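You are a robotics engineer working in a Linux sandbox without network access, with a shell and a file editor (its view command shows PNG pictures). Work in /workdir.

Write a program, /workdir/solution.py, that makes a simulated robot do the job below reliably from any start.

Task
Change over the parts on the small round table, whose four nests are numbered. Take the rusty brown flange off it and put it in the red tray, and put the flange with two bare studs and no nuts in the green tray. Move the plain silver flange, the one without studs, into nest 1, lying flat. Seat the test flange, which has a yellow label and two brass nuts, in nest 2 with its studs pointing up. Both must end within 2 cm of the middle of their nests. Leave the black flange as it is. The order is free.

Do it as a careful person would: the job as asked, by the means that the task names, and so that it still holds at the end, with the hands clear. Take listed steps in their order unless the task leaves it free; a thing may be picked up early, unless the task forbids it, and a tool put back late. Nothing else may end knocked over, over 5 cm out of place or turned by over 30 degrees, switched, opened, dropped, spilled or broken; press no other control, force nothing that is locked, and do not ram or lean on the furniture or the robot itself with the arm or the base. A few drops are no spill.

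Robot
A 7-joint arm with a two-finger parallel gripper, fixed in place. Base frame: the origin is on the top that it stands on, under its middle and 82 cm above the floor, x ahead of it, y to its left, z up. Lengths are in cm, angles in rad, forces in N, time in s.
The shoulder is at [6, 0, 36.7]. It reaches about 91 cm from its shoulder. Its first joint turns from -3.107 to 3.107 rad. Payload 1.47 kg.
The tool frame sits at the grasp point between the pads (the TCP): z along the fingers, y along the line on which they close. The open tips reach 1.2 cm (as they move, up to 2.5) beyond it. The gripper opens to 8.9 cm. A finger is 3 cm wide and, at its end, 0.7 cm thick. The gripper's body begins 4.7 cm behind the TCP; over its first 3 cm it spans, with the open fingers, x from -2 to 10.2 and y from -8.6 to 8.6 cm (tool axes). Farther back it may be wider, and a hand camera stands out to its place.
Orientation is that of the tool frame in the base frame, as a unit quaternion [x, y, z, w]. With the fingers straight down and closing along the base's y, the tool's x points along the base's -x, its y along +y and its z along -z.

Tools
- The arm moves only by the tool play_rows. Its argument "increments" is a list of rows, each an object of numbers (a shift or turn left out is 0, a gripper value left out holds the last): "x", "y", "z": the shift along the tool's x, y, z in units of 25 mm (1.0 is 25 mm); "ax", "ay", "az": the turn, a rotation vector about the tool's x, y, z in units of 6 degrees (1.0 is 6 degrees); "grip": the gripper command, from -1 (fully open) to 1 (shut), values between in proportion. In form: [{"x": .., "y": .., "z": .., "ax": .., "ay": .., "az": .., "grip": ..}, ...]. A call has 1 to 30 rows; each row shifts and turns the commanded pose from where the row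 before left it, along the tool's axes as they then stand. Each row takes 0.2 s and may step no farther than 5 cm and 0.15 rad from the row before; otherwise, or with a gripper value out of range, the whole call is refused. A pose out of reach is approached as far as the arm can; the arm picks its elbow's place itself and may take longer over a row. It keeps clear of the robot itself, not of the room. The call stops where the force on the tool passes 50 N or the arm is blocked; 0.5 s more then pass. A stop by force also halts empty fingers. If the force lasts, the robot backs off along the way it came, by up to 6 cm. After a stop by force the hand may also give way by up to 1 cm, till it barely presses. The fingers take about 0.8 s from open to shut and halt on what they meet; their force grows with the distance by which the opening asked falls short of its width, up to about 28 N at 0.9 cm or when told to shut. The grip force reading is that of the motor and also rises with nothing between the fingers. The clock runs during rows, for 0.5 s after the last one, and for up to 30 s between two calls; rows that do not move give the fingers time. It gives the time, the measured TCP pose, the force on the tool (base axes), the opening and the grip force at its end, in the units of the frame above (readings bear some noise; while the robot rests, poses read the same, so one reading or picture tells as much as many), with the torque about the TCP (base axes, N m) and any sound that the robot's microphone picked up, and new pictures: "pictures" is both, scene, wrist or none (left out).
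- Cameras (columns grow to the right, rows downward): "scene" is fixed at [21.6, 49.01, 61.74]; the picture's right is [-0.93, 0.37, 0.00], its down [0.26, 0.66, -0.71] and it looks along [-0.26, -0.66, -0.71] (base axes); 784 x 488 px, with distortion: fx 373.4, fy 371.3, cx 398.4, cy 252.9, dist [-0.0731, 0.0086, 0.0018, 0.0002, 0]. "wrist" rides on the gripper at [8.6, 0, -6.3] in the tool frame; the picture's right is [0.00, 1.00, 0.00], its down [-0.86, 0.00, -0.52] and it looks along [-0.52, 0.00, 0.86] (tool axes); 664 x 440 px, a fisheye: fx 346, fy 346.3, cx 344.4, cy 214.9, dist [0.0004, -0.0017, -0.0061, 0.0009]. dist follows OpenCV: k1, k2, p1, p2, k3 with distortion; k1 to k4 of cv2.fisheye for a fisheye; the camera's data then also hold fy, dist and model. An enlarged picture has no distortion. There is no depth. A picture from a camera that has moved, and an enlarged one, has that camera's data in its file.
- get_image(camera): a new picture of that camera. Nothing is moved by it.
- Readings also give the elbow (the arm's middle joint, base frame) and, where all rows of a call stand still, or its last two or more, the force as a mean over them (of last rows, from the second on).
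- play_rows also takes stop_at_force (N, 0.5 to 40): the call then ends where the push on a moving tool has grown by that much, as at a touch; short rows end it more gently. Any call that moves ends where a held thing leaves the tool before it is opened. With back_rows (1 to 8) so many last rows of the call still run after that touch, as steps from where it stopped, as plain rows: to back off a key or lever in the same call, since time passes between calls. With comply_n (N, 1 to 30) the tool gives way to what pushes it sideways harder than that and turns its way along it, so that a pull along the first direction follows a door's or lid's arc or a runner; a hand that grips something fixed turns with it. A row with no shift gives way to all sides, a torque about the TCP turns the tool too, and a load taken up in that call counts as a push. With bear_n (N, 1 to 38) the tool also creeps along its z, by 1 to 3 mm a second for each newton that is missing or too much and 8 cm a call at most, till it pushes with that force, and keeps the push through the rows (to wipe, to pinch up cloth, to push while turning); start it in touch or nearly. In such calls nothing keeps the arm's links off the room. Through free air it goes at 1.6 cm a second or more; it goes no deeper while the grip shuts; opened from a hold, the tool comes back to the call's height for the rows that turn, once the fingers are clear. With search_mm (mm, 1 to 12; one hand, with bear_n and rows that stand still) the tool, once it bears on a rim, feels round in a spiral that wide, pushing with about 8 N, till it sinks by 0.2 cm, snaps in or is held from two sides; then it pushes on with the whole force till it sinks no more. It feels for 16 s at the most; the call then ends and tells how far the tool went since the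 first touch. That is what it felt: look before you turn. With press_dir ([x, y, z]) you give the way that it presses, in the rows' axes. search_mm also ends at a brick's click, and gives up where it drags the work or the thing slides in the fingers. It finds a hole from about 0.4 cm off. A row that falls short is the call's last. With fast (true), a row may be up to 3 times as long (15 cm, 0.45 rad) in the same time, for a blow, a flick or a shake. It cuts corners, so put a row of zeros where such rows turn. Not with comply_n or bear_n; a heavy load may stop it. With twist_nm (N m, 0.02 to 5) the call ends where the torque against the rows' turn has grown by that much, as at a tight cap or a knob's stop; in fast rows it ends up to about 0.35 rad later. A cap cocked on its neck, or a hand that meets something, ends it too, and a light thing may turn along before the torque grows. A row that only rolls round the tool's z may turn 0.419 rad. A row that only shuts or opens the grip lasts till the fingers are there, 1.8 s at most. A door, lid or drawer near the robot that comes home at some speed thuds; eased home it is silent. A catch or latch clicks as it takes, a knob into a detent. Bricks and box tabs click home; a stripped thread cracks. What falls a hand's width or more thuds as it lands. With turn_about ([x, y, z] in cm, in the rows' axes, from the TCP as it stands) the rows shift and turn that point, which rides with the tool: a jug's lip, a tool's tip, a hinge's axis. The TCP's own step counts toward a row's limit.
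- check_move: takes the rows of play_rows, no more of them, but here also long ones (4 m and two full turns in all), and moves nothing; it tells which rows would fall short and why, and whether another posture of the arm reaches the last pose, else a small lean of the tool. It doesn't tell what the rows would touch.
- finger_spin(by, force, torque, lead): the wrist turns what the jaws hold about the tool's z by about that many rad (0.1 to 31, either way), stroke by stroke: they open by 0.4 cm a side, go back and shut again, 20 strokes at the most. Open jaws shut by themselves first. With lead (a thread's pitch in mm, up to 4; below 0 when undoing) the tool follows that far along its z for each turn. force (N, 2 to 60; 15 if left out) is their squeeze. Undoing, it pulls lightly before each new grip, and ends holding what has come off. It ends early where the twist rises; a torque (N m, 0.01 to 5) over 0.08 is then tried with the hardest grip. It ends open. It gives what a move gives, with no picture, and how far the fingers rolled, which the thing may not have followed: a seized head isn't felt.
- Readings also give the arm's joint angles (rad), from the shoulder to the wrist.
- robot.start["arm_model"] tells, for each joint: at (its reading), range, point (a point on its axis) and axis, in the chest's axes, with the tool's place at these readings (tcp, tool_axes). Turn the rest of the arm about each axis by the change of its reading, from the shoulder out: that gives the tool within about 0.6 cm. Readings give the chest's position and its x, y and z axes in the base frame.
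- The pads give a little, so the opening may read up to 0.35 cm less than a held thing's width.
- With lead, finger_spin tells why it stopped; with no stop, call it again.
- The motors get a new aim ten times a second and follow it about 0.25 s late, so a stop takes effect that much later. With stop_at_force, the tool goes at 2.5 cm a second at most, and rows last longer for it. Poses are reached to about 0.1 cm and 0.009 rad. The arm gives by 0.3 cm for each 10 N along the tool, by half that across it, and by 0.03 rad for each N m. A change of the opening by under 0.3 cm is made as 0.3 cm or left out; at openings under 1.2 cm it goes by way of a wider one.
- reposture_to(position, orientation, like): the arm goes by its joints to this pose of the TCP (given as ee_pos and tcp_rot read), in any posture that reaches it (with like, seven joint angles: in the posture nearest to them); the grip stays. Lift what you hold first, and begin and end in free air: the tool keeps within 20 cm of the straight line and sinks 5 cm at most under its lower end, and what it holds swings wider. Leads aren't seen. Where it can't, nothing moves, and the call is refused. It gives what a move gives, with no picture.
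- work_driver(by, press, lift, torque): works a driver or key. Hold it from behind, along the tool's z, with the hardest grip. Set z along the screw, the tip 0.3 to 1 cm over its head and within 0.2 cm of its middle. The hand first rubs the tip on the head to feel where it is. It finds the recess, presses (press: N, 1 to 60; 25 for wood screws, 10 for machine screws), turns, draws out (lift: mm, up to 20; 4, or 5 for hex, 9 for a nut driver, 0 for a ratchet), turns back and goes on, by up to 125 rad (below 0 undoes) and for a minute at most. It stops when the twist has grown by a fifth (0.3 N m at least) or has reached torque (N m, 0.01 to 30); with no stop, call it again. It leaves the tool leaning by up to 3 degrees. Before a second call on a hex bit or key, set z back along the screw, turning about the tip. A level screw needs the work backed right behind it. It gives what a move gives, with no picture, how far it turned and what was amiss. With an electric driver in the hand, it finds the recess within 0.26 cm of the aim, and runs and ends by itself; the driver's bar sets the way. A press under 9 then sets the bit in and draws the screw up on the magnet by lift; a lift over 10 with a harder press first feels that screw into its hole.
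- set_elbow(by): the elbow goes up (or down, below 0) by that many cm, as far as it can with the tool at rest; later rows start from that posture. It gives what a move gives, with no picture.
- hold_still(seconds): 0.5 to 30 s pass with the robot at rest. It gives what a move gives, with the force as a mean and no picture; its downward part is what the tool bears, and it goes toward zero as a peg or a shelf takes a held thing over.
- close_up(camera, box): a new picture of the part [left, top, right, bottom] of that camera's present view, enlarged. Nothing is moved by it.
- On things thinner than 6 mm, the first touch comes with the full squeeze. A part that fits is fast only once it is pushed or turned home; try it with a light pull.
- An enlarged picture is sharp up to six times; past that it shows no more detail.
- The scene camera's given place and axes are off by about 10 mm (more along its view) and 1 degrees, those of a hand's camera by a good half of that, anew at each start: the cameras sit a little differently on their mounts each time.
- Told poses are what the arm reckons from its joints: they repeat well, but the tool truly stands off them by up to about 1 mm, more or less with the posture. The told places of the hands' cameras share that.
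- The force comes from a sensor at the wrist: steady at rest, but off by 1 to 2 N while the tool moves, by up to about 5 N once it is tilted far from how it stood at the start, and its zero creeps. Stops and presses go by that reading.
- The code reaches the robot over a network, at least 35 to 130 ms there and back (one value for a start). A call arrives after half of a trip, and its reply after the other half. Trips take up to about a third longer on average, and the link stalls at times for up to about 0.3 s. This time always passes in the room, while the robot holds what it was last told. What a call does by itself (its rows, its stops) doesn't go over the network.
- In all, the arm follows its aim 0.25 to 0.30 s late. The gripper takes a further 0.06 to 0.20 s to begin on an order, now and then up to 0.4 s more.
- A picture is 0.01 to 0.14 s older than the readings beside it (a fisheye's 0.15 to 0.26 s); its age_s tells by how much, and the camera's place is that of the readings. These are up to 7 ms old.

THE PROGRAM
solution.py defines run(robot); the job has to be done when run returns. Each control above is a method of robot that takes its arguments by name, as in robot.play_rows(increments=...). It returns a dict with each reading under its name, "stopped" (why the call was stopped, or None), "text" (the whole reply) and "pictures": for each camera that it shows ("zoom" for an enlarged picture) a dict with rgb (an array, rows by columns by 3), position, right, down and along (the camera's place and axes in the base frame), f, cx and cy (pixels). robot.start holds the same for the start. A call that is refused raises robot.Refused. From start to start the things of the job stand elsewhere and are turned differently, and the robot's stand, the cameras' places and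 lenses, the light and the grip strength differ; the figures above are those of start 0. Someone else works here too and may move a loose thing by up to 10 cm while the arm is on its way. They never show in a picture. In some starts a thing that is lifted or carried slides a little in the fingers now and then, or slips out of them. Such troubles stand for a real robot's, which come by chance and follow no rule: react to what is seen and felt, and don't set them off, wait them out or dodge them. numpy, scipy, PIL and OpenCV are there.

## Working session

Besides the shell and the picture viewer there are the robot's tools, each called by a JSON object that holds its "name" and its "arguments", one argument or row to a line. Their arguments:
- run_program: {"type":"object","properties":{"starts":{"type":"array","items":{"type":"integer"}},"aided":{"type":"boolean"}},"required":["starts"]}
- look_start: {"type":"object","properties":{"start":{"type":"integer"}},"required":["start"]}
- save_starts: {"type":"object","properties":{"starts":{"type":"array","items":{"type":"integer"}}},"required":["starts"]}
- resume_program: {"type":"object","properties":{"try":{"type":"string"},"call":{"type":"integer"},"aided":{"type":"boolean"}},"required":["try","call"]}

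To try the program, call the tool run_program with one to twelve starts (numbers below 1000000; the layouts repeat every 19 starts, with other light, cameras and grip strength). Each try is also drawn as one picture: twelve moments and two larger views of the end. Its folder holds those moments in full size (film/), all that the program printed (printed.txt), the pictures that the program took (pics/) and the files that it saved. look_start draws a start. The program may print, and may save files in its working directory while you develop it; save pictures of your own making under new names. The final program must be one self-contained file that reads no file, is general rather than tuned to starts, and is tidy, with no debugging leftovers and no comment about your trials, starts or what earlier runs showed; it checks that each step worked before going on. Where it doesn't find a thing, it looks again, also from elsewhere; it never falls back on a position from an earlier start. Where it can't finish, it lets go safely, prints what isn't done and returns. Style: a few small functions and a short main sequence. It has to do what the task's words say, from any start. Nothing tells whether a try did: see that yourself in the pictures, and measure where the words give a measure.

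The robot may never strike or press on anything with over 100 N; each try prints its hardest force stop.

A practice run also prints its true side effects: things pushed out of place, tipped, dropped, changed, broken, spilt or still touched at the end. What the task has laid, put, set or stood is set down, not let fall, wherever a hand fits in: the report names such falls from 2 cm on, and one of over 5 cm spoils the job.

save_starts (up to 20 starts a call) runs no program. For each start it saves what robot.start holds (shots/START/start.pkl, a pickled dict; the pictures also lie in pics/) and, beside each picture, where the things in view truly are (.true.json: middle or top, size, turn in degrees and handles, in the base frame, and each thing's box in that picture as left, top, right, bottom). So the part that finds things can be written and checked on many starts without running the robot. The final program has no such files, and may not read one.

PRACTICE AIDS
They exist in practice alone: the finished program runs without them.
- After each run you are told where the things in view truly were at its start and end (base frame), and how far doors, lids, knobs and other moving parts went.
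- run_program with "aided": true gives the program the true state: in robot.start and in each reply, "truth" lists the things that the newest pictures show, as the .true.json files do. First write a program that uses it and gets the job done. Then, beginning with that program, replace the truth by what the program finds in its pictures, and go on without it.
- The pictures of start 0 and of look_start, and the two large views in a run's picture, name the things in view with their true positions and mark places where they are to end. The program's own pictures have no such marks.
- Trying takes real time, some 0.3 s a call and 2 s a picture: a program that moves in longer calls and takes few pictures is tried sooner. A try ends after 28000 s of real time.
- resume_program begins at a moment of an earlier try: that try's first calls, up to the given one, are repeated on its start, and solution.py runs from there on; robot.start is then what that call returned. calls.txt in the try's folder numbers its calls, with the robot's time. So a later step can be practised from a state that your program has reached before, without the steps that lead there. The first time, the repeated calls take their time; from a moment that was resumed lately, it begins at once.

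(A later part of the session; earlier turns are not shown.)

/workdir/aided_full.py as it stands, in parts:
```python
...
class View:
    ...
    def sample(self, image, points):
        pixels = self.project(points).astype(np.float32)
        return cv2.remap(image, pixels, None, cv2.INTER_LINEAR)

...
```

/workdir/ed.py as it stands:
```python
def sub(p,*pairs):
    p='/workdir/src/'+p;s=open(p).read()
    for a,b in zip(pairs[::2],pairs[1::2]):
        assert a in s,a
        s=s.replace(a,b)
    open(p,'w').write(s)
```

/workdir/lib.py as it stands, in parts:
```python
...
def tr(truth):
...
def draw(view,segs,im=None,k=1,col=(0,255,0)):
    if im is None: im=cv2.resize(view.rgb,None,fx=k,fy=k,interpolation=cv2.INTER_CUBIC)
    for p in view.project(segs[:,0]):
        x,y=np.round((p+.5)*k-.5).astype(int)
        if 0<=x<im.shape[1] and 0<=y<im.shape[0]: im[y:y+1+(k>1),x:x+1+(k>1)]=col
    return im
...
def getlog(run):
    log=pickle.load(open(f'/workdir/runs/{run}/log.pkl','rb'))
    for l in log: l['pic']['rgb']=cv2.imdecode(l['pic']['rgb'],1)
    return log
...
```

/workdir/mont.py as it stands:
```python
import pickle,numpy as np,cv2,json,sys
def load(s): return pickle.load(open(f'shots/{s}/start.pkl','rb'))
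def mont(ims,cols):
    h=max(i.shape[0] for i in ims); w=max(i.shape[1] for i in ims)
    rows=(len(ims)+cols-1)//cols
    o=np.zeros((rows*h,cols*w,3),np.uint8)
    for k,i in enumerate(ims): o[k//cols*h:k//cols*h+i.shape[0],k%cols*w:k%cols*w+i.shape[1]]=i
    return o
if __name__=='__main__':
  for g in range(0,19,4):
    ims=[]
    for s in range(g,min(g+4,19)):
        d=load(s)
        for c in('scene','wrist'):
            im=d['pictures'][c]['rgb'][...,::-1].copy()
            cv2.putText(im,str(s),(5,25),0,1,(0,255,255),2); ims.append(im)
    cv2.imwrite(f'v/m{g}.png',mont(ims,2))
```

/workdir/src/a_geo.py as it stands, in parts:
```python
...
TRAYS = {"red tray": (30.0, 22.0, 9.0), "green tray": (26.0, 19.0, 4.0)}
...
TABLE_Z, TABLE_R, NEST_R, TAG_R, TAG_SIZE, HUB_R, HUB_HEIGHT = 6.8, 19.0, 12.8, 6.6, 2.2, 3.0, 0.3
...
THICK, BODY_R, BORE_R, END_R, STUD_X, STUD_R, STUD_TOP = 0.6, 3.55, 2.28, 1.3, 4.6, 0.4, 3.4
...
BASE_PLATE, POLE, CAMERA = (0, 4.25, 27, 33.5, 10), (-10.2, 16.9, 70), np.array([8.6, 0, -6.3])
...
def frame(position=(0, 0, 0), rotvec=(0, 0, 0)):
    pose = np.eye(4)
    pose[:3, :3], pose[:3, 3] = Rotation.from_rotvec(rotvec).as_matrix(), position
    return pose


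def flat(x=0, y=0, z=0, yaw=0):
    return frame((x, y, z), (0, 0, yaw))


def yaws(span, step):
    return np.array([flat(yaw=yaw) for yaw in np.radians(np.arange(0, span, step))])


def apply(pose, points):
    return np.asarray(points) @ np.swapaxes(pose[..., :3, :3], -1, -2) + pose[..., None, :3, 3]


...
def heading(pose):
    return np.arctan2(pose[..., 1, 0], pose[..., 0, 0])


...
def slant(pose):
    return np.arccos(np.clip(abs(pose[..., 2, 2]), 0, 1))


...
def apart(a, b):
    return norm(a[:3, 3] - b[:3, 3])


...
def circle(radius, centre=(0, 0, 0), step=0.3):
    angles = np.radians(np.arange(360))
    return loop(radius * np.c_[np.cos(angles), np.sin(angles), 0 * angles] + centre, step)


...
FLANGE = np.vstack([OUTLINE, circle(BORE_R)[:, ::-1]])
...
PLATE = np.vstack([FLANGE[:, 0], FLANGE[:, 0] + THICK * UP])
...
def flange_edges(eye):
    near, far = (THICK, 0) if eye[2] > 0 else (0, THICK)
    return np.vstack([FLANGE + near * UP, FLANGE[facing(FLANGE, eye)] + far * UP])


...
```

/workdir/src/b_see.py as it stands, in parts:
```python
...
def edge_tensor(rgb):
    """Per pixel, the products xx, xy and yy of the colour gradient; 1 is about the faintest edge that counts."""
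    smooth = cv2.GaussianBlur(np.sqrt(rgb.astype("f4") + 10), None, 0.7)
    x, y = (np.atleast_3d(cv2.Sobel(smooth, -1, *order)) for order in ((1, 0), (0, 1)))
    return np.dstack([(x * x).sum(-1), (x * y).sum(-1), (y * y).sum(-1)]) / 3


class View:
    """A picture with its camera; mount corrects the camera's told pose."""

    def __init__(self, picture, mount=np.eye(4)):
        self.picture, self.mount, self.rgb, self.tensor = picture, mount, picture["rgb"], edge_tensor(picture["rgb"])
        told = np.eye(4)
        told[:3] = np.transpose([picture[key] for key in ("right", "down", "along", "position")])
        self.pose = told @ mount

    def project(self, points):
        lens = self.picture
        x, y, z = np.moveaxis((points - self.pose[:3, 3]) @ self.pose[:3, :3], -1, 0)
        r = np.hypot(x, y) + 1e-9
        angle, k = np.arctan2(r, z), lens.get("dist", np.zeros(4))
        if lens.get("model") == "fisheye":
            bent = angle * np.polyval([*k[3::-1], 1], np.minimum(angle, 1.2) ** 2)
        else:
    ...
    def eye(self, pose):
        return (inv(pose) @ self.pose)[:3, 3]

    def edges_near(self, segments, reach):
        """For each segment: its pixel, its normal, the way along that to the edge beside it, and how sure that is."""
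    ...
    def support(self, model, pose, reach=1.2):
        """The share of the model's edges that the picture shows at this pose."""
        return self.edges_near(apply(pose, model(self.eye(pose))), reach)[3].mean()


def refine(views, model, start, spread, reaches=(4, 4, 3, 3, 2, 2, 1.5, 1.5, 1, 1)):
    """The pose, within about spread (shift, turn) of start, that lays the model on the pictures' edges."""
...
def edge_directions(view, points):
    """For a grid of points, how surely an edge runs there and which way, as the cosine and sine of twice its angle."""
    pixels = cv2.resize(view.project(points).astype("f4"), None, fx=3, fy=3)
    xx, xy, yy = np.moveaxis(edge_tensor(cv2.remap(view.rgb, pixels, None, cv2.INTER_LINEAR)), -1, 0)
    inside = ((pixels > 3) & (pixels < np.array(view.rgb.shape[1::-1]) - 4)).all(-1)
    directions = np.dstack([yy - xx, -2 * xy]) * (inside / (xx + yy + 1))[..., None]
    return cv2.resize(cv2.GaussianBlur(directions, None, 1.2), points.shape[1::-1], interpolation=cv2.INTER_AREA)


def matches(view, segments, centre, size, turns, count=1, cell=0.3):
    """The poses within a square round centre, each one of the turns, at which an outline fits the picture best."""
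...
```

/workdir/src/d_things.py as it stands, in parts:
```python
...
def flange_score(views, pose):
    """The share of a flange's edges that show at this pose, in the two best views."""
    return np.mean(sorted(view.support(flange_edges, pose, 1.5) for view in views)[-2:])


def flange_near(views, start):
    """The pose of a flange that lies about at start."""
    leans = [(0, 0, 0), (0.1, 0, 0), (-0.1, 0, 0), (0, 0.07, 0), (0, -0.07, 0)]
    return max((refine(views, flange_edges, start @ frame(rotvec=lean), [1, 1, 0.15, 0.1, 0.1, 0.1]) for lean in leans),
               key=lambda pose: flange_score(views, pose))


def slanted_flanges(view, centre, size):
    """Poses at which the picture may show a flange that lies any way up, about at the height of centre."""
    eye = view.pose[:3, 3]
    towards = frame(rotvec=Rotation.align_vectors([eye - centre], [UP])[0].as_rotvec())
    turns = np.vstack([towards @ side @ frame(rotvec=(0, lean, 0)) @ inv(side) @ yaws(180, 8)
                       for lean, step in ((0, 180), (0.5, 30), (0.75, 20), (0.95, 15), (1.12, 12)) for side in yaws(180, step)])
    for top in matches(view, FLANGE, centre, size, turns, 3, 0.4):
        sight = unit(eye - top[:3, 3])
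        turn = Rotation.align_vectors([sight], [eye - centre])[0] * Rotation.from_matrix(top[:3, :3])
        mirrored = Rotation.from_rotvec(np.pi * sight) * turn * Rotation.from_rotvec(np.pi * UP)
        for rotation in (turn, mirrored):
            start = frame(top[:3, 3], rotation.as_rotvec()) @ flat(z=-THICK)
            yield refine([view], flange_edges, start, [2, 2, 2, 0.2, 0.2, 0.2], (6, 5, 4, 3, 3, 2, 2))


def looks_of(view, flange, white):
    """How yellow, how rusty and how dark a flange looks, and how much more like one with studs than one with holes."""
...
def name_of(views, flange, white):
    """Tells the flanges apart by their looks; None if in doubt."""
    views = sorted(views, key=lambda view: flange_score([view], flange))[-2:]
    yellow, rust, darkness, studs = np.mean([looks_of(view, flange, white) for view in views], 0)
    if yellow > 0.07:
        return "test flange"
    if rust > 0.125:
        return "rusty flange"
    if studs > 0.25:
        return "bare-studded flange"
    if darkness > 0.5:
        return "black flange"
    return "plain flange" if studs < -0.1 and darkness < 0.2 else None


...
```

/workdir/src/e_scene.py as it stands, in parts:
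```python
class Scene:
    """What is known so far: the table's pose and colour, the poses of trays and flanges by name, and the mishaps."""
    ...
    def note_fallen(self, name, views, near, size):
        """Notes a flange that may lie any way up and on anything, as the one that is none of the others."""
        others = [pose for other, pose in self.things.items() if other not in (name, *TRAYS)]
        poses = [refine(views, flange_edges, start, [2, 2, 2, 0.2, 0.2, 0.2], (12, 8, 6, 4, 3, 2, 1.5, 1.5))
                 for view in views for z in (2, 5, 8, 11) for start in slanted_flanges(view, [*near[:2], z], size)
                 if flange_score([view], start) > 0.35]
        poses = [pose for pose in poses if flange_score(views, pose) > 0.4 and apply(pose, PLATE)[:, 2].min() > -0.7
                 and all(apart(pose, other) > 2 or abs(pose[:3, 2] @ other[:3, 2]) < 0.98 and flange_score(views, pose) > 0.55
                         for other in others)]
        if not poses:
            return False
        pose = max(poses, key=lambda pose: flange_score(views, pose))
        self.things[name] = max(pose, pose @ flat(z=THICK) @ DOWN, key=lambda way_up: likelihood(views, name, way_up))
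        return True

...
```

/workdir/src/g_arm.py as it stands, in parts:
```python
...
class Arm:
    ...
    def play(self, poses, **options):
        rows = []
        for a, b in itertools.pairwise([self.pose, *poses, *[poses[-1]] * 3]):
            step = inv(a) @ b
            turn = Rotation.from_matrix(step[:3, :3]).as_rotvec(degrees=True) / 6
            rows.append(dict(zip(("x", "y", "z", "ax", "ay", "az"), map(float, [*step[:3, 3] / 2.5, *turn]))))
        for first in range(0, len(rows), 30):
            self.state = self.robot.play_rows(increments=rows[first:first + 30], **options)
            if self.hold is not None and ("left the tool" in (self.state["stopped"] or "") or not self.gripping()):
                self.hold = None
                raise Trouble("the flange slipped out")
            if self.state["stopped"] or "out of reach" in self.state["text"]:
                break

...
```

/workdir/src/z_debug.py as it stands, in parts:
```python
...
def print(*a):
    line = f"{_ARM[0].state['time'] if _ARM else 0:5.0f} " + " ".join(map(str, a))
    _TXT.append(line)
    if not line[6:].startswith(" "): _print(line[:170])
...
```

View /workdir/start0/pics/000_scene.png

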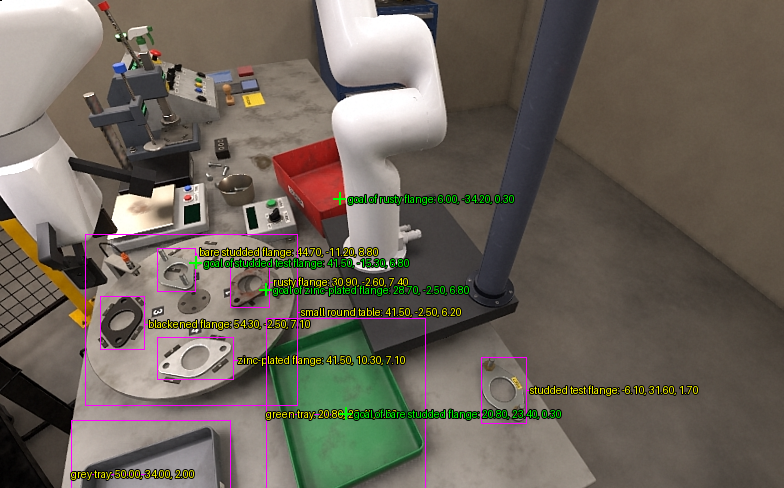

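```bash
cd /workdir; cat > t15.py <<'E'
from lib import *
import collections
D=collections.defaultdict(list)
for s in sorted(os.listdir('shots'),key=int):
    T=[]
    for f in glob.glob(f'shots/{s}/**/*.true.json',recursive=True):
        j=json.load(open(f)); T+= j if isinstance(j,list) else j.get('things',j.get('truth'))
    t=tr(T)
    if 'table' not in t: continue
    for x in T:
        c=x.get('centre') or x.get('top')
        if c is None: continue
        D[x['name']].append((*apply(inv(t['table']),[c])[0][:2],c[2],*(x.get('size') or [0,0,0])[:3]))
for k,v in D.items():
    v=np.array(v); print(f'{k:32}',len(v),v.mean(0),v[:,:2].std(0))
E
python t15.py; grep -n "!" runs/009_start6/log.txt | head -5 | cut -c1-330; ls runs/009_start6 runs/009_start6/film
```

```text
rusty flange                     78 [11.02  0.42  7.21 11.8   7.1   0.6 ] [1.41 2.19]
85:  682 ! stopped in row 5: the force on the tool passed its limit at 55 N (the readings are from after the stop); the commanded pose is now the measured one [] [45.18, -46.24, 16.98] [0.9, 0.8, 1.3] [-2.086, 1.119, 1.196, 2.101, -2.435, 0.552, 0.536]
93:  710 ! stopped in row 5: the force on the tool passed its limit at 54 N (the readings are from after the stop); the commanded pose is now the measured one [] [45.48, -46.27, 17.12] [2.3, 1.1, 2.1] [-0.862, 0.616, -0.08, 2.285, -0.223, -0.684, -0.843]
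102:  735 ! stopped in row 5: the force on the tool passed its limit at 54 N (the readings are from after the stop); the commanded pose is now the measured one [] [45.39, -46.22, 17.18] [1.2, 0.8, 2.3] [-0.977, 0.614, 0.056, 2.293, -0.161, -0.684, -0.951]
111:  761 ! stopped in row 5: the force on the tool passed its limit at 55 N (the readings are from after the stop); the commanded pose is now the measured one [] [45.48, -46.3, 17.1] [1.6, 0.7, 2.2] [-0.888, 0.618, -0.047, 2.286, -0.197, -0.686, -0.869]
120:  787 ! stopped in row 5: the force on the tool passed its limit at 54 N (the readings are from after the stop); the commanded pose is now the measured one [] [45.45, -46.23, 17.08] [1.7, -0.1, 2.7] [-0.81, 0.62, -0.143, 2.283, -0.253, -0.689, -0.791]
runs/009_start6:
calls.txt
film
film.png
log.pkl
log.txt
pics
printed.txt
solution.py

runs/009_start6/film:
00_0s.png
01_47s.png
02_71s.png
03_118s.png
04_200s.png
05_313s.png
06_466s.png
07_695s.png
08_860s.png
09_1190s.png
10_1395s.png
11_1573s.pngTraceback (most recent call last):
  File "/workdir/t15.py", line 15, in <module>
    v=np.array(v); print(f'{k:32}',len(v),v.mean(0),v[:,:2].std(0))
ValueError: setting an array element with a sequence. The requested array has an inhomogeneous shape after 1 dimensions. The detected shape was (62,) + inhomogeneous part.
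```

```bash
cd /workdir; sed -i "s/\*(x.get('size') or \[0,0,0\])\[:3\]/*(list(x.get('size') or [])+[0,0,0])[:3]/" t15.py; python t15.py; sed -n 76,92p runs/009_start6/log.txt | cut -c1-200; grep find_table runs/009_start6/log.txt | cut -c1-200
```

```text
rusty flange                     78 [11.02  0.42  7.21 11.8   7.1   0.6 ] [1.41 2.19]
red scrap tray                   62 [37.73 36.94  0.84 28.61 20.61  1.16] [ 1.98 11.13]
zinc-plated flange               78 [  0.96 -13.05   7.1   11.8    7.1    0.6 ] [1.86 1.29]
round table nest one             78 [12.8 -0.   6.8 12.8  8.   0. ] [0. 0.]
bare studded flange              78 [-0.57 11.91  8.58 11.8   7.1   3.4 ] [2.24 2.03]
green tray                       108 [ 20.3  -27.96   0.77  24.84  17.84   1.11] [6.07 7.45]
studded test flange              78 [ 41.06 -31.37   1.7   11.8    7.1    3.4 ] [4.47 9.91]
round table nest two             78 [ 0.  12.8  6.8 12.8  8.   0. ] [0. 0.]
blackened flange                 78 [-12.55  -0.38   7.1   11.8    7.1    0.6 ] [0.73 1.11]
small round table                62 [0.  0.  6.2 0.  0.  0. ] [0. 0.]
grey tray                        26 [ -8.5 -36.5   2.   26.   19.    4. ] [0. 0.]
brass nut                        18 [ 38.81 -23.81   1.     2.     1.7    0.8 ] [ 3.78 13.19]
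round table power switch         50 [18.4 22.3  5.2  0.   0.   0. ] [0.   0.01]
round table index button         44 [18.4 28.4  4.5  0.   0.   0. ] [0.   0.01]
scale pan                        26 [-12.7  37.5   4.9   0.    0.    0. ] [0. 0.]
scale power button               26 [-2.1 39.7  4.1  0.   0.   0. ] [0.01 0.01]
counting scale                   22 [-9.2 37.5  1.8 19.  22.5  3.6] [0. 0.]
scale tare button                16 [-2.09 44.3   4.1   0.    0.    0.  ] [0.02 0.01]
stud                             36 [10.82 40.44  1.77  1.8   1.7   3.7 ] [1.03 0.55]
gauge plunger                    4 [-8.78 58.95 20.7   0.    0.    0.  ] [0.02 0.05]
steel cup                        10 [10.51 40.49  2.5   9.2   9.    5.  ] [0.01 0.02]
  559   pic 48 find<transfer [21.73, 55.34, 19.63, 135.59, 0.11] elbow [19.18, 15.69, 58.3] J [0.7, 0.6, 0.7, 1.7, -0.5, 1.0, -0.8]
  579   pic 49 find<transfer [38.31, -31.85, 35.59, -44.7, 5.03] elbow [6.21, -1.5, 66.41] J [-0.5, -0.1, -0.2, 2.1, -0.0, 1.1, 0.0]
  594   pic 50 find<transfer [6.08, -21.43, 26.41, -149.4, 0.0] elbow [8.02, 20.6, 58.11] J [-1.6, -0.9, 0.1, 2.9, 0.1, 1.1, 1.0]
  599   pic 51 find<transfer [8.67, -21.32, 26.41, -23.32, 0.26] elbow [5.5, 20.6, 58.2] J [-1.5, -0.9, 0.1, 2.9, 0.1, 1.1, -1.1]
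  620   pic 52 find<transfer [5.97, 48.25, 34.93, 90.16, 0.26] elbow [-2.0, 6.48, 64.61] J [-0.1, -0.3, 1.6, 1.9, 0.3, 1.2, -0.2]
  636   pic 53 find<transfer [41.11, 30.85, 24.17, -20.15, 0.26] elbow [2.9, 17.41, 60.6] J [-1.1, -0.6, 1.7, 2.1, 0.7, 1.1, 0.6]
  641   pic 54 find<transfer [39.26, 32.87, 24.19, 106.1, 0.26] elbow [7.81, 9.79, 64.69] J [-1.3, -0.2, 2.0, 2.2, 0.3, 0.9, -1.3]
  659   pic 55 find<transfer [40.06, -34.0, 30.22, -44.9, 50.01] elbow [-3.2, -8.4, 63.78] J [-2.8, 0.5, 1.9, 2.5, -2.1, 0.2, 1.7]
  674   pic 56 find<transfer [42.7, -48.79, 14.12, -121.97, 44.88] elbow [1.11, -25.3, 51.61] J [-1.9, 0.9, 1.0, 2.0, -2.3, 0.5, 2.7]
  682 ! stopped in row 5: the force on the tool passed its limit at 55 N (the readings are from after the stop); the commanded pose is now the measured one [] [45.18, -46.24, 16.98] [0.9, 0.8, 1.3] [-
  682 Trouble: stopped in row 5: the force on the tool passed its limit at 55 N (the readings are from after the stop); the commanded pose is now the measured one
  682 > let_go []
  692 > find ['red tray']
  696   pic 57 find<inspect_goal<transfer [4.86, -43.08, 31.9, -91.3, 0.32] elbow [4.49, -1.89, 66.41] J [-1.2, -0.1, -0.4, 2.2, -0.1, 1.1, 0.0]
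  696     find [5.16, -34.25, 0.0, 75.4, 0.0]
  696 > find ['rusty flange']
  700   pic 58 find<transfer [42.76, -49.11, 14.18, -122.13, 45.14] elbow [8.91, -25.9, 51.2] J [-1.6, 1.0, 1.0, 2.1, 0.8, -0.7, -0.1]
    4 > find_table []
   11   pic 0 find_table [48.29, 21.47, 33.44, 26.82, 0.16] elbow [11.01, 2.59, 65.91] J [0.8, 0.0, -0.3, 2.0, 0.0, 1.1, -0.0]
   15   pic 1 find_table [36.67, 11.52, 25.42, -48.52, 0.11] elbow [1.3, -5.1, 65.6] J [0.6, -0.4, -0.3, 2.6, -0.1, 0.9, 1.3]
   20   pic 2 find_table [48.02, 23.83, 25.38, 100.55, 0.0] elbow [13.0, 5.89, 65.01] J [0.9, 0.1, -0.4, 2.1, 0.1, 0.9, -1.3]
   20     find_table ([41.51, 17.31, 6.8, 179.83, 0.0], array([ 0.43,  0.35, -0.4 ]), {'red tray': [-4.48, -25.41, 0.0, 48.15, 0.0], 'green tray': [22.82, 42.27, -0.0, 93.63, 0.0], 'test flange': [0.4
```

View /workdir/runs/009_start6/film/07_695s.png

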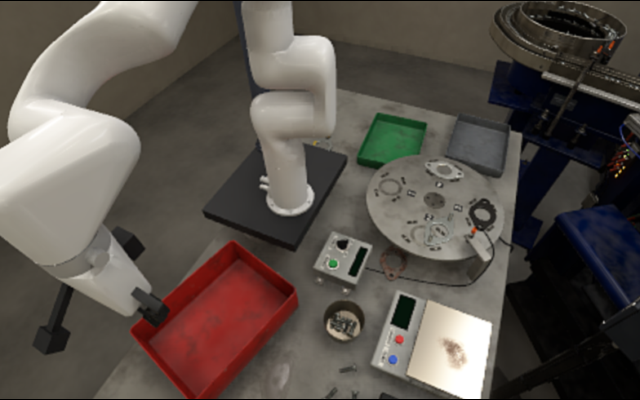

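```bash
cd /workdir; cat t13.py | head -40; python - <<'E'
from lib import *
s=pickle.load(open('shots/0/start.pkl','rb'))
m=s['arm_model']
print(m if not isinstance(m,dict) else {k:v for k,v in m.items()})
E
sed -n 8,60p runs/009_start6/log.txt | grep -v " > " | cut -c1-110
```

```text
import glob,time,pickle
for f in sorted(glob.glob('/workdir/src/[a-d]_*.py')): exec(compile(open(f).read(),f,'exec'))
src=open('lib.py').read().split('\n',2)[2];exec(src)
log=getlog('007_start0')
views=[View(log[i]['pic'],log[-1]['mount']) for i in (49,50,51)]
print([t for t in log[50]['truth'] if 'test' in t['name']])
res=[]
for k,v in enumerate(views):
    for z in (1.5,4.5,7.5):
        t=time.time();c=list(slanted_flanges(v,np.array([35.8,21,z]),30));dt=time.time()-t
        for p in c:
            s1=flange_score([v],p)
            if s1>.35:
                q=refine(views,flange_edges,p,[2,2,2,.2,.2,.2],(12,8,6,4,3,2,1.5,1.5));res.append((flange_score(views,q),q))
                print(k,z,round(dt,1),round(s1,2),p[:3,3],np.degrees(slant(p)).round(),'->',round(res[-1][0],2),q[:3,3],np.degrees(slant(q)).round())
q=max([r for r in res if r[1][0,3]>30],key=lambda r:r[0])[1]
W('a',mont([draw(v,apply(q,flange_edges(v.eye(q)))) for v in views],2))
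print([np.round(looks_of(v,q,np.array([150,140,130])),2) for v in views])
flip=q@frame((0,0,THICK),(np.pi,0,0))
ims=[]
for v in views:
    c=v.project(q[None,:3,3])[0].astype(int)
    for p,col in ((q,(255,0,0)),(flip,(0,255,255))):
        im=draw(v,apply(q,flange_edges(v.eye(q))),k=3)
        im=draw(v,apply(p,stud_edges(v.eye(p))),im,3,col)
        print(v.support(stud_edges,p,2),v.support(stud_edges,p,1.2),v.support(hole_edges,p))
        ims.append(im[max(c[1]*3-260,0):,max(c[0]*3-220,0):][:520,:440])
W('a',mont(ims,3))
{'at': [1.52681, -0.64507, -1.18264, 2.28621, -0.6346, 1.21073, -2.45655], 'range': [[-3.05433, 3.05433], [-2.02458, 2.05949], [-3.05433, 3.05433], [-0.05236, 3.15905], [-3.05433, 3.05433], [-1.65806, 3.10669], [-3.05433, 3.05433]], 'point': [[6.0, 0.0, 0.0], [6.0, 0.0, 0.0], [5.23, -17.6, 23.42], [10.15, -16.23, 24.61], [39.61, 1.84, 18.37], [39.61, 1.84, 18.37], [45.49, 6.65, 8.67]], 'axis': [[0.0, 0.0, 1.0], [-0.999, 0.0439, 0.0], [-0.0264, -0.6007, 0.799], [-0.3456, 0.7555, 0.5566], [0.7254, 0.5913, -0.3523], [-0.6312, 0.7756, 0.0021], [-0.0013, 0.0017, -1.0]], 'slides': [False, False, False, False, False, False, False], 'tcp': [45.47, 6.68, -6.31], 'tool_axes': [[-1.0, 0.0018, 0.0013], [0.0018, 1.0, 0.0017], [-0.0013, 0.0017, -1.0]]}
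   40   pic 4 find<inspect_goal<transfer [5.02, -43.54, 31.87, -91.3, 0.16] elbow [-4.11, -2.72, 64.61] J [-0.
   40     find [5.16, -34.25, 0.0, 75.37, 0.0]
   48   pic 5 find<transfer [29.96, 16.71, 22.39, -25.54, 0.23] elbow [-0.1, -5.89, 65.2] J [0.7, -0.5, -0.1, 
   53   pic 6 find<transfer [28.38, 18.82, 22.33, 100.23, 0.32] elbow [4.09, -10.29, 64.62] J [1.2, -0.5, -0.5
   53     find [28.75, 17.32, 6.87, 89.75, 1.18]
   53    grasp cost 0.7 (np.float64(7.1), np.float64(0.7), array([28.7, 17.3,  8.7, 52.4, -0. ,  0.1]))
   60   pic 7 pick<transfer [28.77, 17.33, 9.98, 89.84, 0.11] elbow [10.19, 3.1, 65.99] J [1.2, -0.0, -0.6, 2.
   66   pic 8 check_hold<target<lower<place [28.67, 17.28, 10.13, 89.68, 0.36] elbow [10.09, 2.69, 66.09] J [1
   66     check_hold ([0.01, 0.02, 1.95, -0.22, 0.51], 7.09, [0.3, -0.3, -1.7])
   71 test drop of rusty flange at [35.5 -0.3 13.7]
   71 Trouble: test drop
   83   pic 9 find<inspect_goal<transfer [4.85, -43.2, 31.73, -91.46, 0.47] elbow [2.8, -2.08, 66.19] J [-0.8,
   83     find [5.18, -34.27, 0.0, 75.37, 0.0]
   89   pic 10 find<transfer [36.09, -1.62, 22.1, -63.76, 0.32] elbow [-1.1, 1.39, 65.59] J [-0.1, -0.4, 0.1, 
   94   pic 11 find<transfer [36.16, 0.97, 22.38, 62.67, 0.11] elbow [-1.2, -3.5, 65.4] J [0.3, -0.4, -0.3, 2.
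  109   pic 12 find<transfer [33.58, 3.2, 27.83, 119.84, 0.11] elbow [-5.89, -8.49, 62.62] J [0.5, -0.7, -0.4,
  114   pic 13 find<transfer [39.41, -0.3, 27.86, -0.57, 0.26] elbow [-0.71, -0.73, 65.72] J [0.1, -0.4, -0.1,
  118   pic 14 find<transfer [33.47, -3.72, 27.88, -121.02, 0.26] elbow [-6.49, 6.11, 63.0] J [-0.4, -0.7, 0.2
  149   pic 15 find<transfer [50.34, 19.28, 29.85, 139.76, 0.16] elbow [12.91, 2.82, 65.5] J [0.3, 0.1, 0.1, 2
  154   pic 16 find<transfer [57.17, 18.04, 29.8, 19.45, 0.41] elbow [18.02, 4.61, 63.6] J [0.4, 0.3, -0.1, 1.
  159   pic 17 find<transfer [52.66, 12.82, 29.85, -101.03, 0.23] elbow [13.11, 2.52, 65.49] J [0.5, 0.1, -0.2
  190   pic 18 find<transfer [66.27, 34.56, 27.83, 147.24, 5.03] elbow [28.97, 9.7, 52.91] J [0.3, 0.8, 0.4, 1
  195   pic 19 find<transfer [71.58, 33.32, 28.41, 27.17, 10.05] elbow [29.8, 11.92, 50.01] J [0.5, 0.9, 0.0, 
  200   pic 20 find<transfer [69.41, 28.3, 27.76, -93.39, 5.11] elbow [27.5, 12.52, 53.1] J [0.6, 0.8, -0.3, 1
  227   pic 21 find<transfer [54.22, 0.03, 34.71, -0.34, 0.26] elbow [12.1, 0.19, 65.81] J [0.3, 0.0, -0.3, 2.
  241   pic 22 find<transfer [55.22, 16.67, 21.95, -42.71, 0.26] elbow [18.29, 5.61, 63.2] J [0.5, 0.3, -0.2, 
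  246   pic 23 find<transfer [54.34, 19.14, 22.0, 82.94, 0.11] elbow [18.88, 4.01, 63.18] J [0.3, 0.3, 0.1, 2.
  246     find [53.71, 18.04, 4.8, 85.83, 31.52]
  246    grasp cost 31.5 (np.float64(3.7), np.float64(3.8), array([ 55.2,  20.8,   7. , -48.6,   0. , -13.8]))
  269     felt short 2.08 [54.88, 20.05, 10.32] [-0.2, 0.4, 0.1]
  269   pic 24 pick<transfer [54.88, 20.05, 10.32, -25.7, 13.74] elbow [23.12, 7.1, 59.99] J [0.4, 0.5, -0.0, 
  269 Trouble: the hand touched something on its way down
  283   pic 25 find<inspect_goal<transfer [4.76, -43.15, 31.91, -91.62, 0.36] elbow [1.49, -1.99, 66.1] J [-0.
  283     find [5.15, -34.27, 0.0, 75.35, 0.0]
  292   pic 26 find<transfer [54.72, 17.06, 20.1, -42.45, 0.36] elbow [19.19, 4.6, 63.01] J [0.3, 0.3, 0.0, 2.
  297   pic 27 find<transfer [53.87, 19.53, 20.44, 83.68, 0.26] elbow [19.8, 2.79, 62.89] J [0.1, 0.3, 0.3, 2.
  313   pic 28 find<transfer [50.66, 20.53, 25.8, 141.1, 0.11] elbow [15.51, 2.08, 64.79] J [-0.0, 0.2, 0.5, 2
  318   pic 29 find<transfer [57.45, 19.51, 25.74, 20.98, 0.11] elbow [20.2, 3.61, 62.62] J [0.2, 0.3, 0.2, 1.
  323   pic 30 find<transfer [53.07, 14.05, 25.81, -99.49, 0.16] elbow [15.01, 2.82, 64.89] J [0.3, 0.1, -0.0,
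  354   pic 31 find<transfer [66.05, 35.97, 25.7, 148.1, 4.54] elbow [30.51, 9.01, 51.0] J [0.2, 0.9, 0.6, 1.0
  359   pic 32 find<transfer [71.28, 34.95, 26.44, 28.37, 10.44] elbow [30.5, 11.4, 49.1] J [0.4, 1.0, 0.2, 0.
```

```bash
cd /workdir; cp -r src src_v2; python - <<'E'
from ed import sub
sub('b_see.py',
'''    """A picture with its camera; mount corrects the camera's told pose."""

    def __init__(self, picture, mount=np.eye(4)):
        self.picture, self.mount, self.rgb, self.tensor = picture, mount, picture["rgb"], edge_tensor(picture["rgb"])
        told = np.eye(4)
        told[:3] = np.transpose([picture[key] for key in ("right", "down", "along", "position")])
        self.pose = told @ mount
''',
'''    """A picture with its camera. mount corrects the camera's told pose; what is behind the outline screen doesn't count."""

    def __init__(self, picture, mount=np.eye(4), screen=None):
        told = np.eye(4)
        told[:3] = np.transpose([picture[key] for key in ("right", "down", "along", "position")])
        self.picture, self.mount, self.rgb, self.pose = picture, mount, picture["rgb"], told @ mount
        self.open = np.ones(self.rgb.shape[:2], "f4")
        if screen is not None:
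            cv2.fillPoly(self.open, [self.project(screen[:, 0]).astype("i4")], 0)
        self.tensor = edge_tensor(self.rgb) * self.open[..., None]
''',
'''        """The share of the model's edges that the picture shows at this pose."""
        return self.edges_near(apply(pose, model(self.eye(pose))), reach)[3].mean()
''',
'''        """The share of the model's edges that the picture shows at this pose; up to a third may be behind the screen."""
        pixels, _, _, weights = self.edges_near(apply(pose, model(self.eye(pose))), reach)
        return weights.mean() / max(cv2.remap(self.open, pixels[None].astype("f4"), None, cv2.INTER_NEAREST, borderValue=1).mean(), 0.66)
''',
'''    inside = ((pixels > 3) & (pixels < np.array(view.rgb.shape[1::-1]) - 4)).all(-1)
''',
'''    inside = cv2.erode(cv2.remap(view.open, pixels, None, cv2.INTER_NEAREST), np.ones((5, 5)))
''')
sub('e_scene.py',
'''        others = [pose for other, pose in self.things.items() if other not in (name, *TRAYS)]
        poses = [refine(views, flange_edges, start, [2, 2, 2, 0.2, 0.2, 0.2], (12, 8, 6, 4, 3, 2, 1.5, 1.5))
                 for view in views for z in (2, 5, 8, 11) for start in slanted_flanges(view, [*near[:2], z], size)
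                 if flange_score([view], start) > 0.35]
        poses = [pose for pose in poses if flange_score(views, pose) > 0.4 and apply(pose, PLATE)[:, 2].min() > -0.7
                 and all(apart(pose, other) > 2 or abs(pose[:3, 2] @ other[:3, 2]) < 0.98 and flange_score(views, pose) > 0.55
                         for other in others)]
        if not poses:
            return False
        pose = max(poses, key=lambda pose: flange_score(views, pose))
''',
'''        below = [View(view.picture, view.mount, apply(self.table, circle(TABLE_R + 0.3, step=2))) for view in views]
        others = [(pose, flange_score(views, flange_near(views, pose))) for other, pose in self.things.items()
                  if other not in (name, *TRAYS)]
        fits = []
        for z, shown in ((1, below), (4, below), (7.5, views), (10.5, views)):
            for start in (start for view in shown for start in slanted_flanges(view, [*near[:2], z], size)):
                pose = refine(shown, flange_edges, start, [2, 2, 2, 0.2, 0.2, 0.2], (12, 8, 6, 4, 3, 2, 1.5, 1.5))
                score = flange_score(below if pose[2, 3] < TABLE_Z - 1 else views, pose)
                if apply(pose, PLATE)[:, 2].min() > -0.7 and all(apart(pose, other) > 3.5 or score > rival + 0.1 for other, rival in others):
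                    fits.append((score, pose))
        score, pose = max(fits, key=lambda fit: fit[0], default=(0, None))
        print("   fallen", round(score, 2), None if pose is None else np.round([*pose[:3, 3], np.degrees(slant(pose))], 1))  # DEV
        if score < 0.4:
            return False
''')
sub('d_things.py',
'''            start = frame(top[:3, 3], rotation.as_rotvec()) @ flat(z=-THICK)
            yield refine([view], flange_edges, start, [2, 2, 2, 0.2, 0.2, 0.2], (6, 5, 4, 3, 3, 2, 2))
''',
'''            start = frame(top[:3, 3], rotation.as_rotvec()) @ flat(z=-THICK)
            pose = refine([view], flange_edges, start, [2, 2, 2, 0.2, 0.2, 0.2], (6, 5, 4, 3, 3, 2, 2))
            if flange_score([view], pose) > 0.35:
                yield pose
''')
E
cat > t16.py <<'E'
# regression: note_fallen on every group of find views after a drop
from lib import *
import sys,re
T={'rusty flange':'rusty flange','plain flange':'zinc-plated flange','bare-studded flange':'bare studded flange','test flange':'studded test flange'}
def cases(run):
    log=getlog(run);txt=open(f'runs/{run}/log.txt').read().split('\n')
    name=None;fallen=set();grp=[];cur=None
    for l in txt:
        m=re.search(r"> pick \['(.*)'\]",l)
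        if m: cur=m[1]
        if 'test drop of' in l or 'slipped out' in l: fallen.add(cur)
        if 'felt short' in l and cur in fallen and ' > place' in ''.join(txt[max(0,txt.index(l)-8):txt.index(l)]): fallen.discard(cur)
        m=re.search(r"> find \['(.*)'\]",l)
        if m: name=m[1];grp=[]
        m=re.search(r"pic (\d+) find<transfer",l)
        if m and name in fallen:
            grp.append(int(m[1]))
            if len(grp)==2: yield name,list(grp),log
def scene_of(log,i):
    s=Scene();s.white=np.array([150,140,130.]);allt={}
    for l in log[:i+2]:
        t=tr(l['truth']);allt.update({k:v for k,v in t.items() if not k.startswith('tilt')})
    s.table=allt.pop('table');s.things=allt
    return s
if __name__=='__main__':
  for run in sys.argv[1:]:
    for name,g,log in cases(run):
        if g[0]>40 and run=='009_start6': break
        tt=[t for i in g for t in log[i]['truth'] if t['name']==T[name]]
        s=scene_of(log,g[0]);views=[View(log[i]['pic'],log[i]['mount']) for i in g]
        near=(log[g[0]]['pose']@flat(*(CAMERA-24*np.array([.42,0,-.91]))))[:3,3]
        t=time.time();ok=s.note_fallen(name,views,near,36)
        print(run,name,g,ok,'true',(np.array(tt[0]['centre']),tt[0]['tilt']) if tt else None,'up',round(s.things[name][2,2],2),f'{time.time()-t:.0f}s')
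E
python t16.py 009_start6 009_start10 009_start1 009_start3 2>&1 | paste - - | cut -c1-190
```

```text
   fallen 0 None	009_start6 rusty flange [10, 11] False true (array([36.5, -1.8,  0.6]), 177) up 1.0 13s
   fallen 0 None	009_start6 rusty flange [26, 27] False true (array([36.5, -1.8,  0.6]), 177) up 1.0 13s
   fallen 0.56 [ 35.  -15.7   9.   38.1]	009_start10 rusty flange [9, 10] True true (array([ 34.7, -15.7,   9.2]), 38) up 0.79 12s
   fallen 0.34 [40.9 17.6  4.  76.1]	009_start10 bare-studded flange [24, 25] False true (array([40.6, 18.8,  3.8]), 79) up 1.0 12s
   fallen 0.53 [40.7 20.5  2.4 44.9]	009_start10 bare-studded flange [28, 29] True true (array([40.8, 21.2,  1.7]), 135) up -0.71 12s
   fallen 0.77 [25.8 34.6  0.4  0.3]	009_start10 bare-studded flange [35, 36] True true (array([25.6, 34.5,  2.1]), 0) up 1.0 12s
   fallen 0.73 [43.9 13.   7.1  0.8]	009_start10 plain flange [50, 51] True true (array([43.8, 13. ,  7.5]), 0) up 1.0 12s
   fallen 0.7 [40.3 19.2 -0.1  1.6]	009_start10 test flange [72, 73] True true (array([40.1, 19.2,  1.7]), 0) up 1.0 13s
   fallen 0.69 [40.3 19.2 -0.   1.4]	009_start10 test flange [76, 77] True true (array([40.1, 19.2,  1.7]), 0) up 1.0 13s
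   fallen 0.67 [40.3 19.2 -0.1  1.8]	009_start10 test flange [80, 81] True true (array([40.1, 19.2,  1.7]), 0) up 1.0 14s
   fallen 0.75 [40.9 20.6 -0.1  0.6]	009_start10 test flange [84, 85] True true (array([40.7, 20.7,  1.7]), 0) up 1.0 13s
   fallen 0.72 [40.8 20.7 -0.1  0.4]	009_start10 test flange [88, 89] True true (array([40.7, 20.7,  1.7]), 0) up 1.0 12s
   fallen 0.73 [40.9 20.8 -0.1  0.4]	009_start10 test flange [92, 93] True true (array([40.8, 20.8,  1.7]), 0) up 1.0 12s
   fallen 0.74 [ 6.7 35.6 -0.1  0.6]	009_start10 test flange [101, 102] True true (array([ 6.5, 35.6,  1.7]), 0) up 1.0 13s
   fallen 0.71 [ 23.  -31.7   4.2   6. ]	009_start1 rusty flange [9, 10] True true (array([ 23.1, -31.8,   4.5]), 6) up 0.99 12s
   fallen 0.65 [33.4 26.7  2.5 41.8]	009_start1 bare-studded flange [24, 25] True true (array([32.8, 26.8,  1.6]), 138) up -0.75 13s
   fallen 0.64 [33.4 26.4  2.5 42.7]	009_start1 bare-studded flange [29, 30] True true (array([32.8, 26.5,  1.6]), 138) up -0.73 13s
   fallen 0.61 [33.3 26.5  2.4 40.9]	009_start1 bare-studded flange [33, 34] True true (array([32.7, 26.5,  1.6]), 138) up -0.76 12s
   fallen 0.62 [33.  25.7  2.5 43.2]	009_start1 bare-studded flange [37, 38] True true (array([32.4, 25.5,  1.6]), 138) up -0.73 13s
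   fallen 0.63 [33.  25.7  2.5 43. ]	009_start1 bare-studded flange [40, 41] True true (array([32.4, 25.5,  1.6]), 138) up -0.73 12s
   fallen 0.64 [33.  25.7  2.4 43.1]	009_start1 bare-studded flange [43, 44] True true (array([32.4, 25.5,  1.6]), 138) up -0.73 12s
   fallen 0.64 [33.  25.4  2.5 43.2]	009_start1 bare-studded flange [47, 48] True true (array([32.4, 25.2,  1.6]), 138) up -0.73 14s
   fallen 0.74 [39.5  8.7  7.1  5.1]	009_start1 plain flange [59, 60] True true (array([39.7,  8.8,  7.4]), 5) up 1.0 13s
   fallen 0.7 [24.  34.3  1.1  0.2]	009_start1 test flange [76, 77] True true (array([24.1, 34.4,  2.7]), 0) up 1.0 14s
   fallen 0.8 [20.7 33.3  0.4  0.5]	009_start1 bare-studded flange [92, 93] True true (array([20.8, 33.4,  2.1]), 0) up 1.0 14s
   fallen 0.62 [ 27.9 -23.5   5.    1.2]	009_start3 rusty flange [9, 10] True true (array([ 28. , -23.5,   5.3]), 0) up 1.0 13s
   fallen 0.73 [29.6 39.8  0.5  0.6]	009_start3 bare-studded flange [24, 25] True true (array([29.8, 39.8,  2.1]), 0) up 1.0 12s
   fallen 0.72 [38.  31.8  7.1  4. ]	009_start3 plain flange [41, 42] True true (array([38.2, 31.7,  7.4]), 4) up 1.0 13s
   fallen 0.72 [24.5 33.4  0.8  5. ]	009_start3 test flange [56, 57] True true (array([24.7, 33.2,  2.4]), 5) up 1.0 14s
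```

```bash
cd /workdir; cat > t17.py <<'E'
from t16 import *
log=getlog('009_start6');s=scene_of(log,10)
ims=[]
for i in (10,11,14,13):
    v=View(log[i]['pic'],log[i]['mount'],apply(s.table,circle(TABLE_R+.3,step=2)))
    t=[t for t in log[10]['truth'] if 'rusty' in t['name']][0]
    best=max((refine([v],flange_edges,flat(36.5,-1.8,.3,y),[1,1,.3,.1,.1,.1]) for y in np.radians(range(0,180,10))),key=lambda p:flange_score([v],p))
    print(i,flange_score([v],best),best[:3,3],np.degrees(heading(best)),t['yaw'])
    im=draw(v,apply(best,flange_edges(v.eye(best))[::2]),k=2);im[cv2.resize(v.open,None,fx=2,fy=2)<.5]//=2
    c=(v.project(best[None,:3,3])[0]*2).astype(int)
    ims.append(im[max(c[1]-190,0):,max(c[0]-230,0):][:380,:460])
W('a',mont(ims,2))
E
python t17.py
```

```text
10 0.46108112167722415 [36.43 -2.06  0.26] 100.53747212063365 100.0
11 0.2529035917765576 [36.54 -1.97  0.36] 99.81507880455126 100.0
14 0.5071584785857844 [36.44 -2.03  0.42] 99.21947452998505 100.0
13 0.3958635778470143 [36.51 -2.09  0.31] 100.29774819843726 100.0
```

View /workdir/v/a.png

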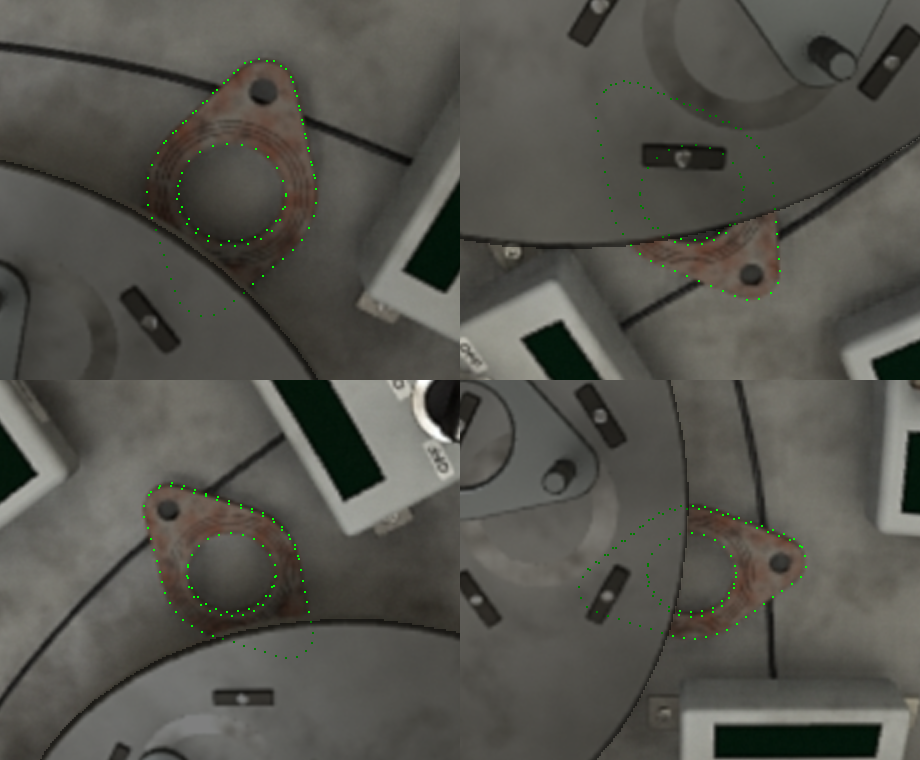

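```bash
cd /workdir; cat > t18.py <<'E'
import lib
from t16 import *
def et(k,sig=0.7,c=1.0):
    def edge_tensor(rgb):
        roots=np.sqrt(rgb.astype("f4") + 10)
        if roots.ndim==3:
            grey=roots.mean(-1,keepdims=True)
            smooth=cv2.GaussianBlur(grey,None,.7)[...,None]+k*cv2.GaussianBlur(roots-grey,None,sig)
        else: smooth=cv2.GaussianBlur(roots,None,.7)
        x, y = (np.atleast_3d(cv2.Sobel(smooth, -1, *order)) for order in ((1, 0), (0, 1)))
        return np.dstack([(x * x).sum(-1), (x * y).sum(-1), (y * y).sum(-1)]) / 3*c
    return edge_tensor
log=getlog('009_start6');s=scene_of(log,10)
rng=np.random.default_rng(0)
for k,sig,c in ((1,.7,1),(1,.7,2),(3,1.2,1),(4,1.5,1),(3,1.2,2)):
    lib.edge_tensor=et(k,sig,c);out=[]
    for i in (10,14,13):
        v=View(log[i]['pic'],log[i]['mount'],apply(s.table,circle(TABLE_R+.3,step=2)))
        best=refine([v],flange_edges,flat(36.45,-2.03,.3,np.radians(100)),[1,1,.3,.1,.1,.1])
        m=matches(v,FLANGE,[36,-1,1],36,yaws(180,5),8)
        rank=[j for j,p in enumerate(m) if apart(p,best)<1.5]
        c2=list(slanted_flanges(v,[36,-1,1],36))
        noise=np.mean([flange_score([v],flat(*(rng.uniform(-15,15,2)+[36,-8]),0,rng.uniform(0,3))) for _ in range(40)])
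        out.append((round(flange_score([v],best),2),rank,[(round(apart(p,best),1),round(flange_score([v],p),2)) for p in c2],round(noise,2)))
    print(k,sig,c,str(out).replace('np.float64','').replace('np.float32',''))
E
python t18.py
```

```text
1 0.7 1 [((0.46), [1], [((18.5), (0.35))], (0.03)), ((0.5), [0], [], (0.05)), ((0.39), [], [((10.6), (0.38))], (0.04))]
1 0.7 2 [((0.56), [0], [], (0.04)), ((0.58), [0], [((14.8), (0.37))], (0.06)), ((0.46), [6], [((19.1), (0.36))], (0.07))]
3 1.2 1 [((0.56), [0], [((0.1), (0.55)), ((0.4), (0.43))], (0.02)), ((0.56), [0], [], (0.06)), ((0.5), [3], [], (0.05))]
4 1.5 1 [((0.59), [0], [((0.0), (0.58)), ((0.4), (0.47))], (0.02)), ((0.57), [0], [((0.6), (0.45))], (0.06)), ((0.53), [2], [], (0.06))]
3 1.2 2 [((0.65), [0], [], (0.05)), ((0.64), [0], [((20.2), (0.36)), ((14.8), (0.37))], (0.05)), ((0.56), [1], [((12.6), (0.35)), ((18.8), (0.35))], (0.07))]
```

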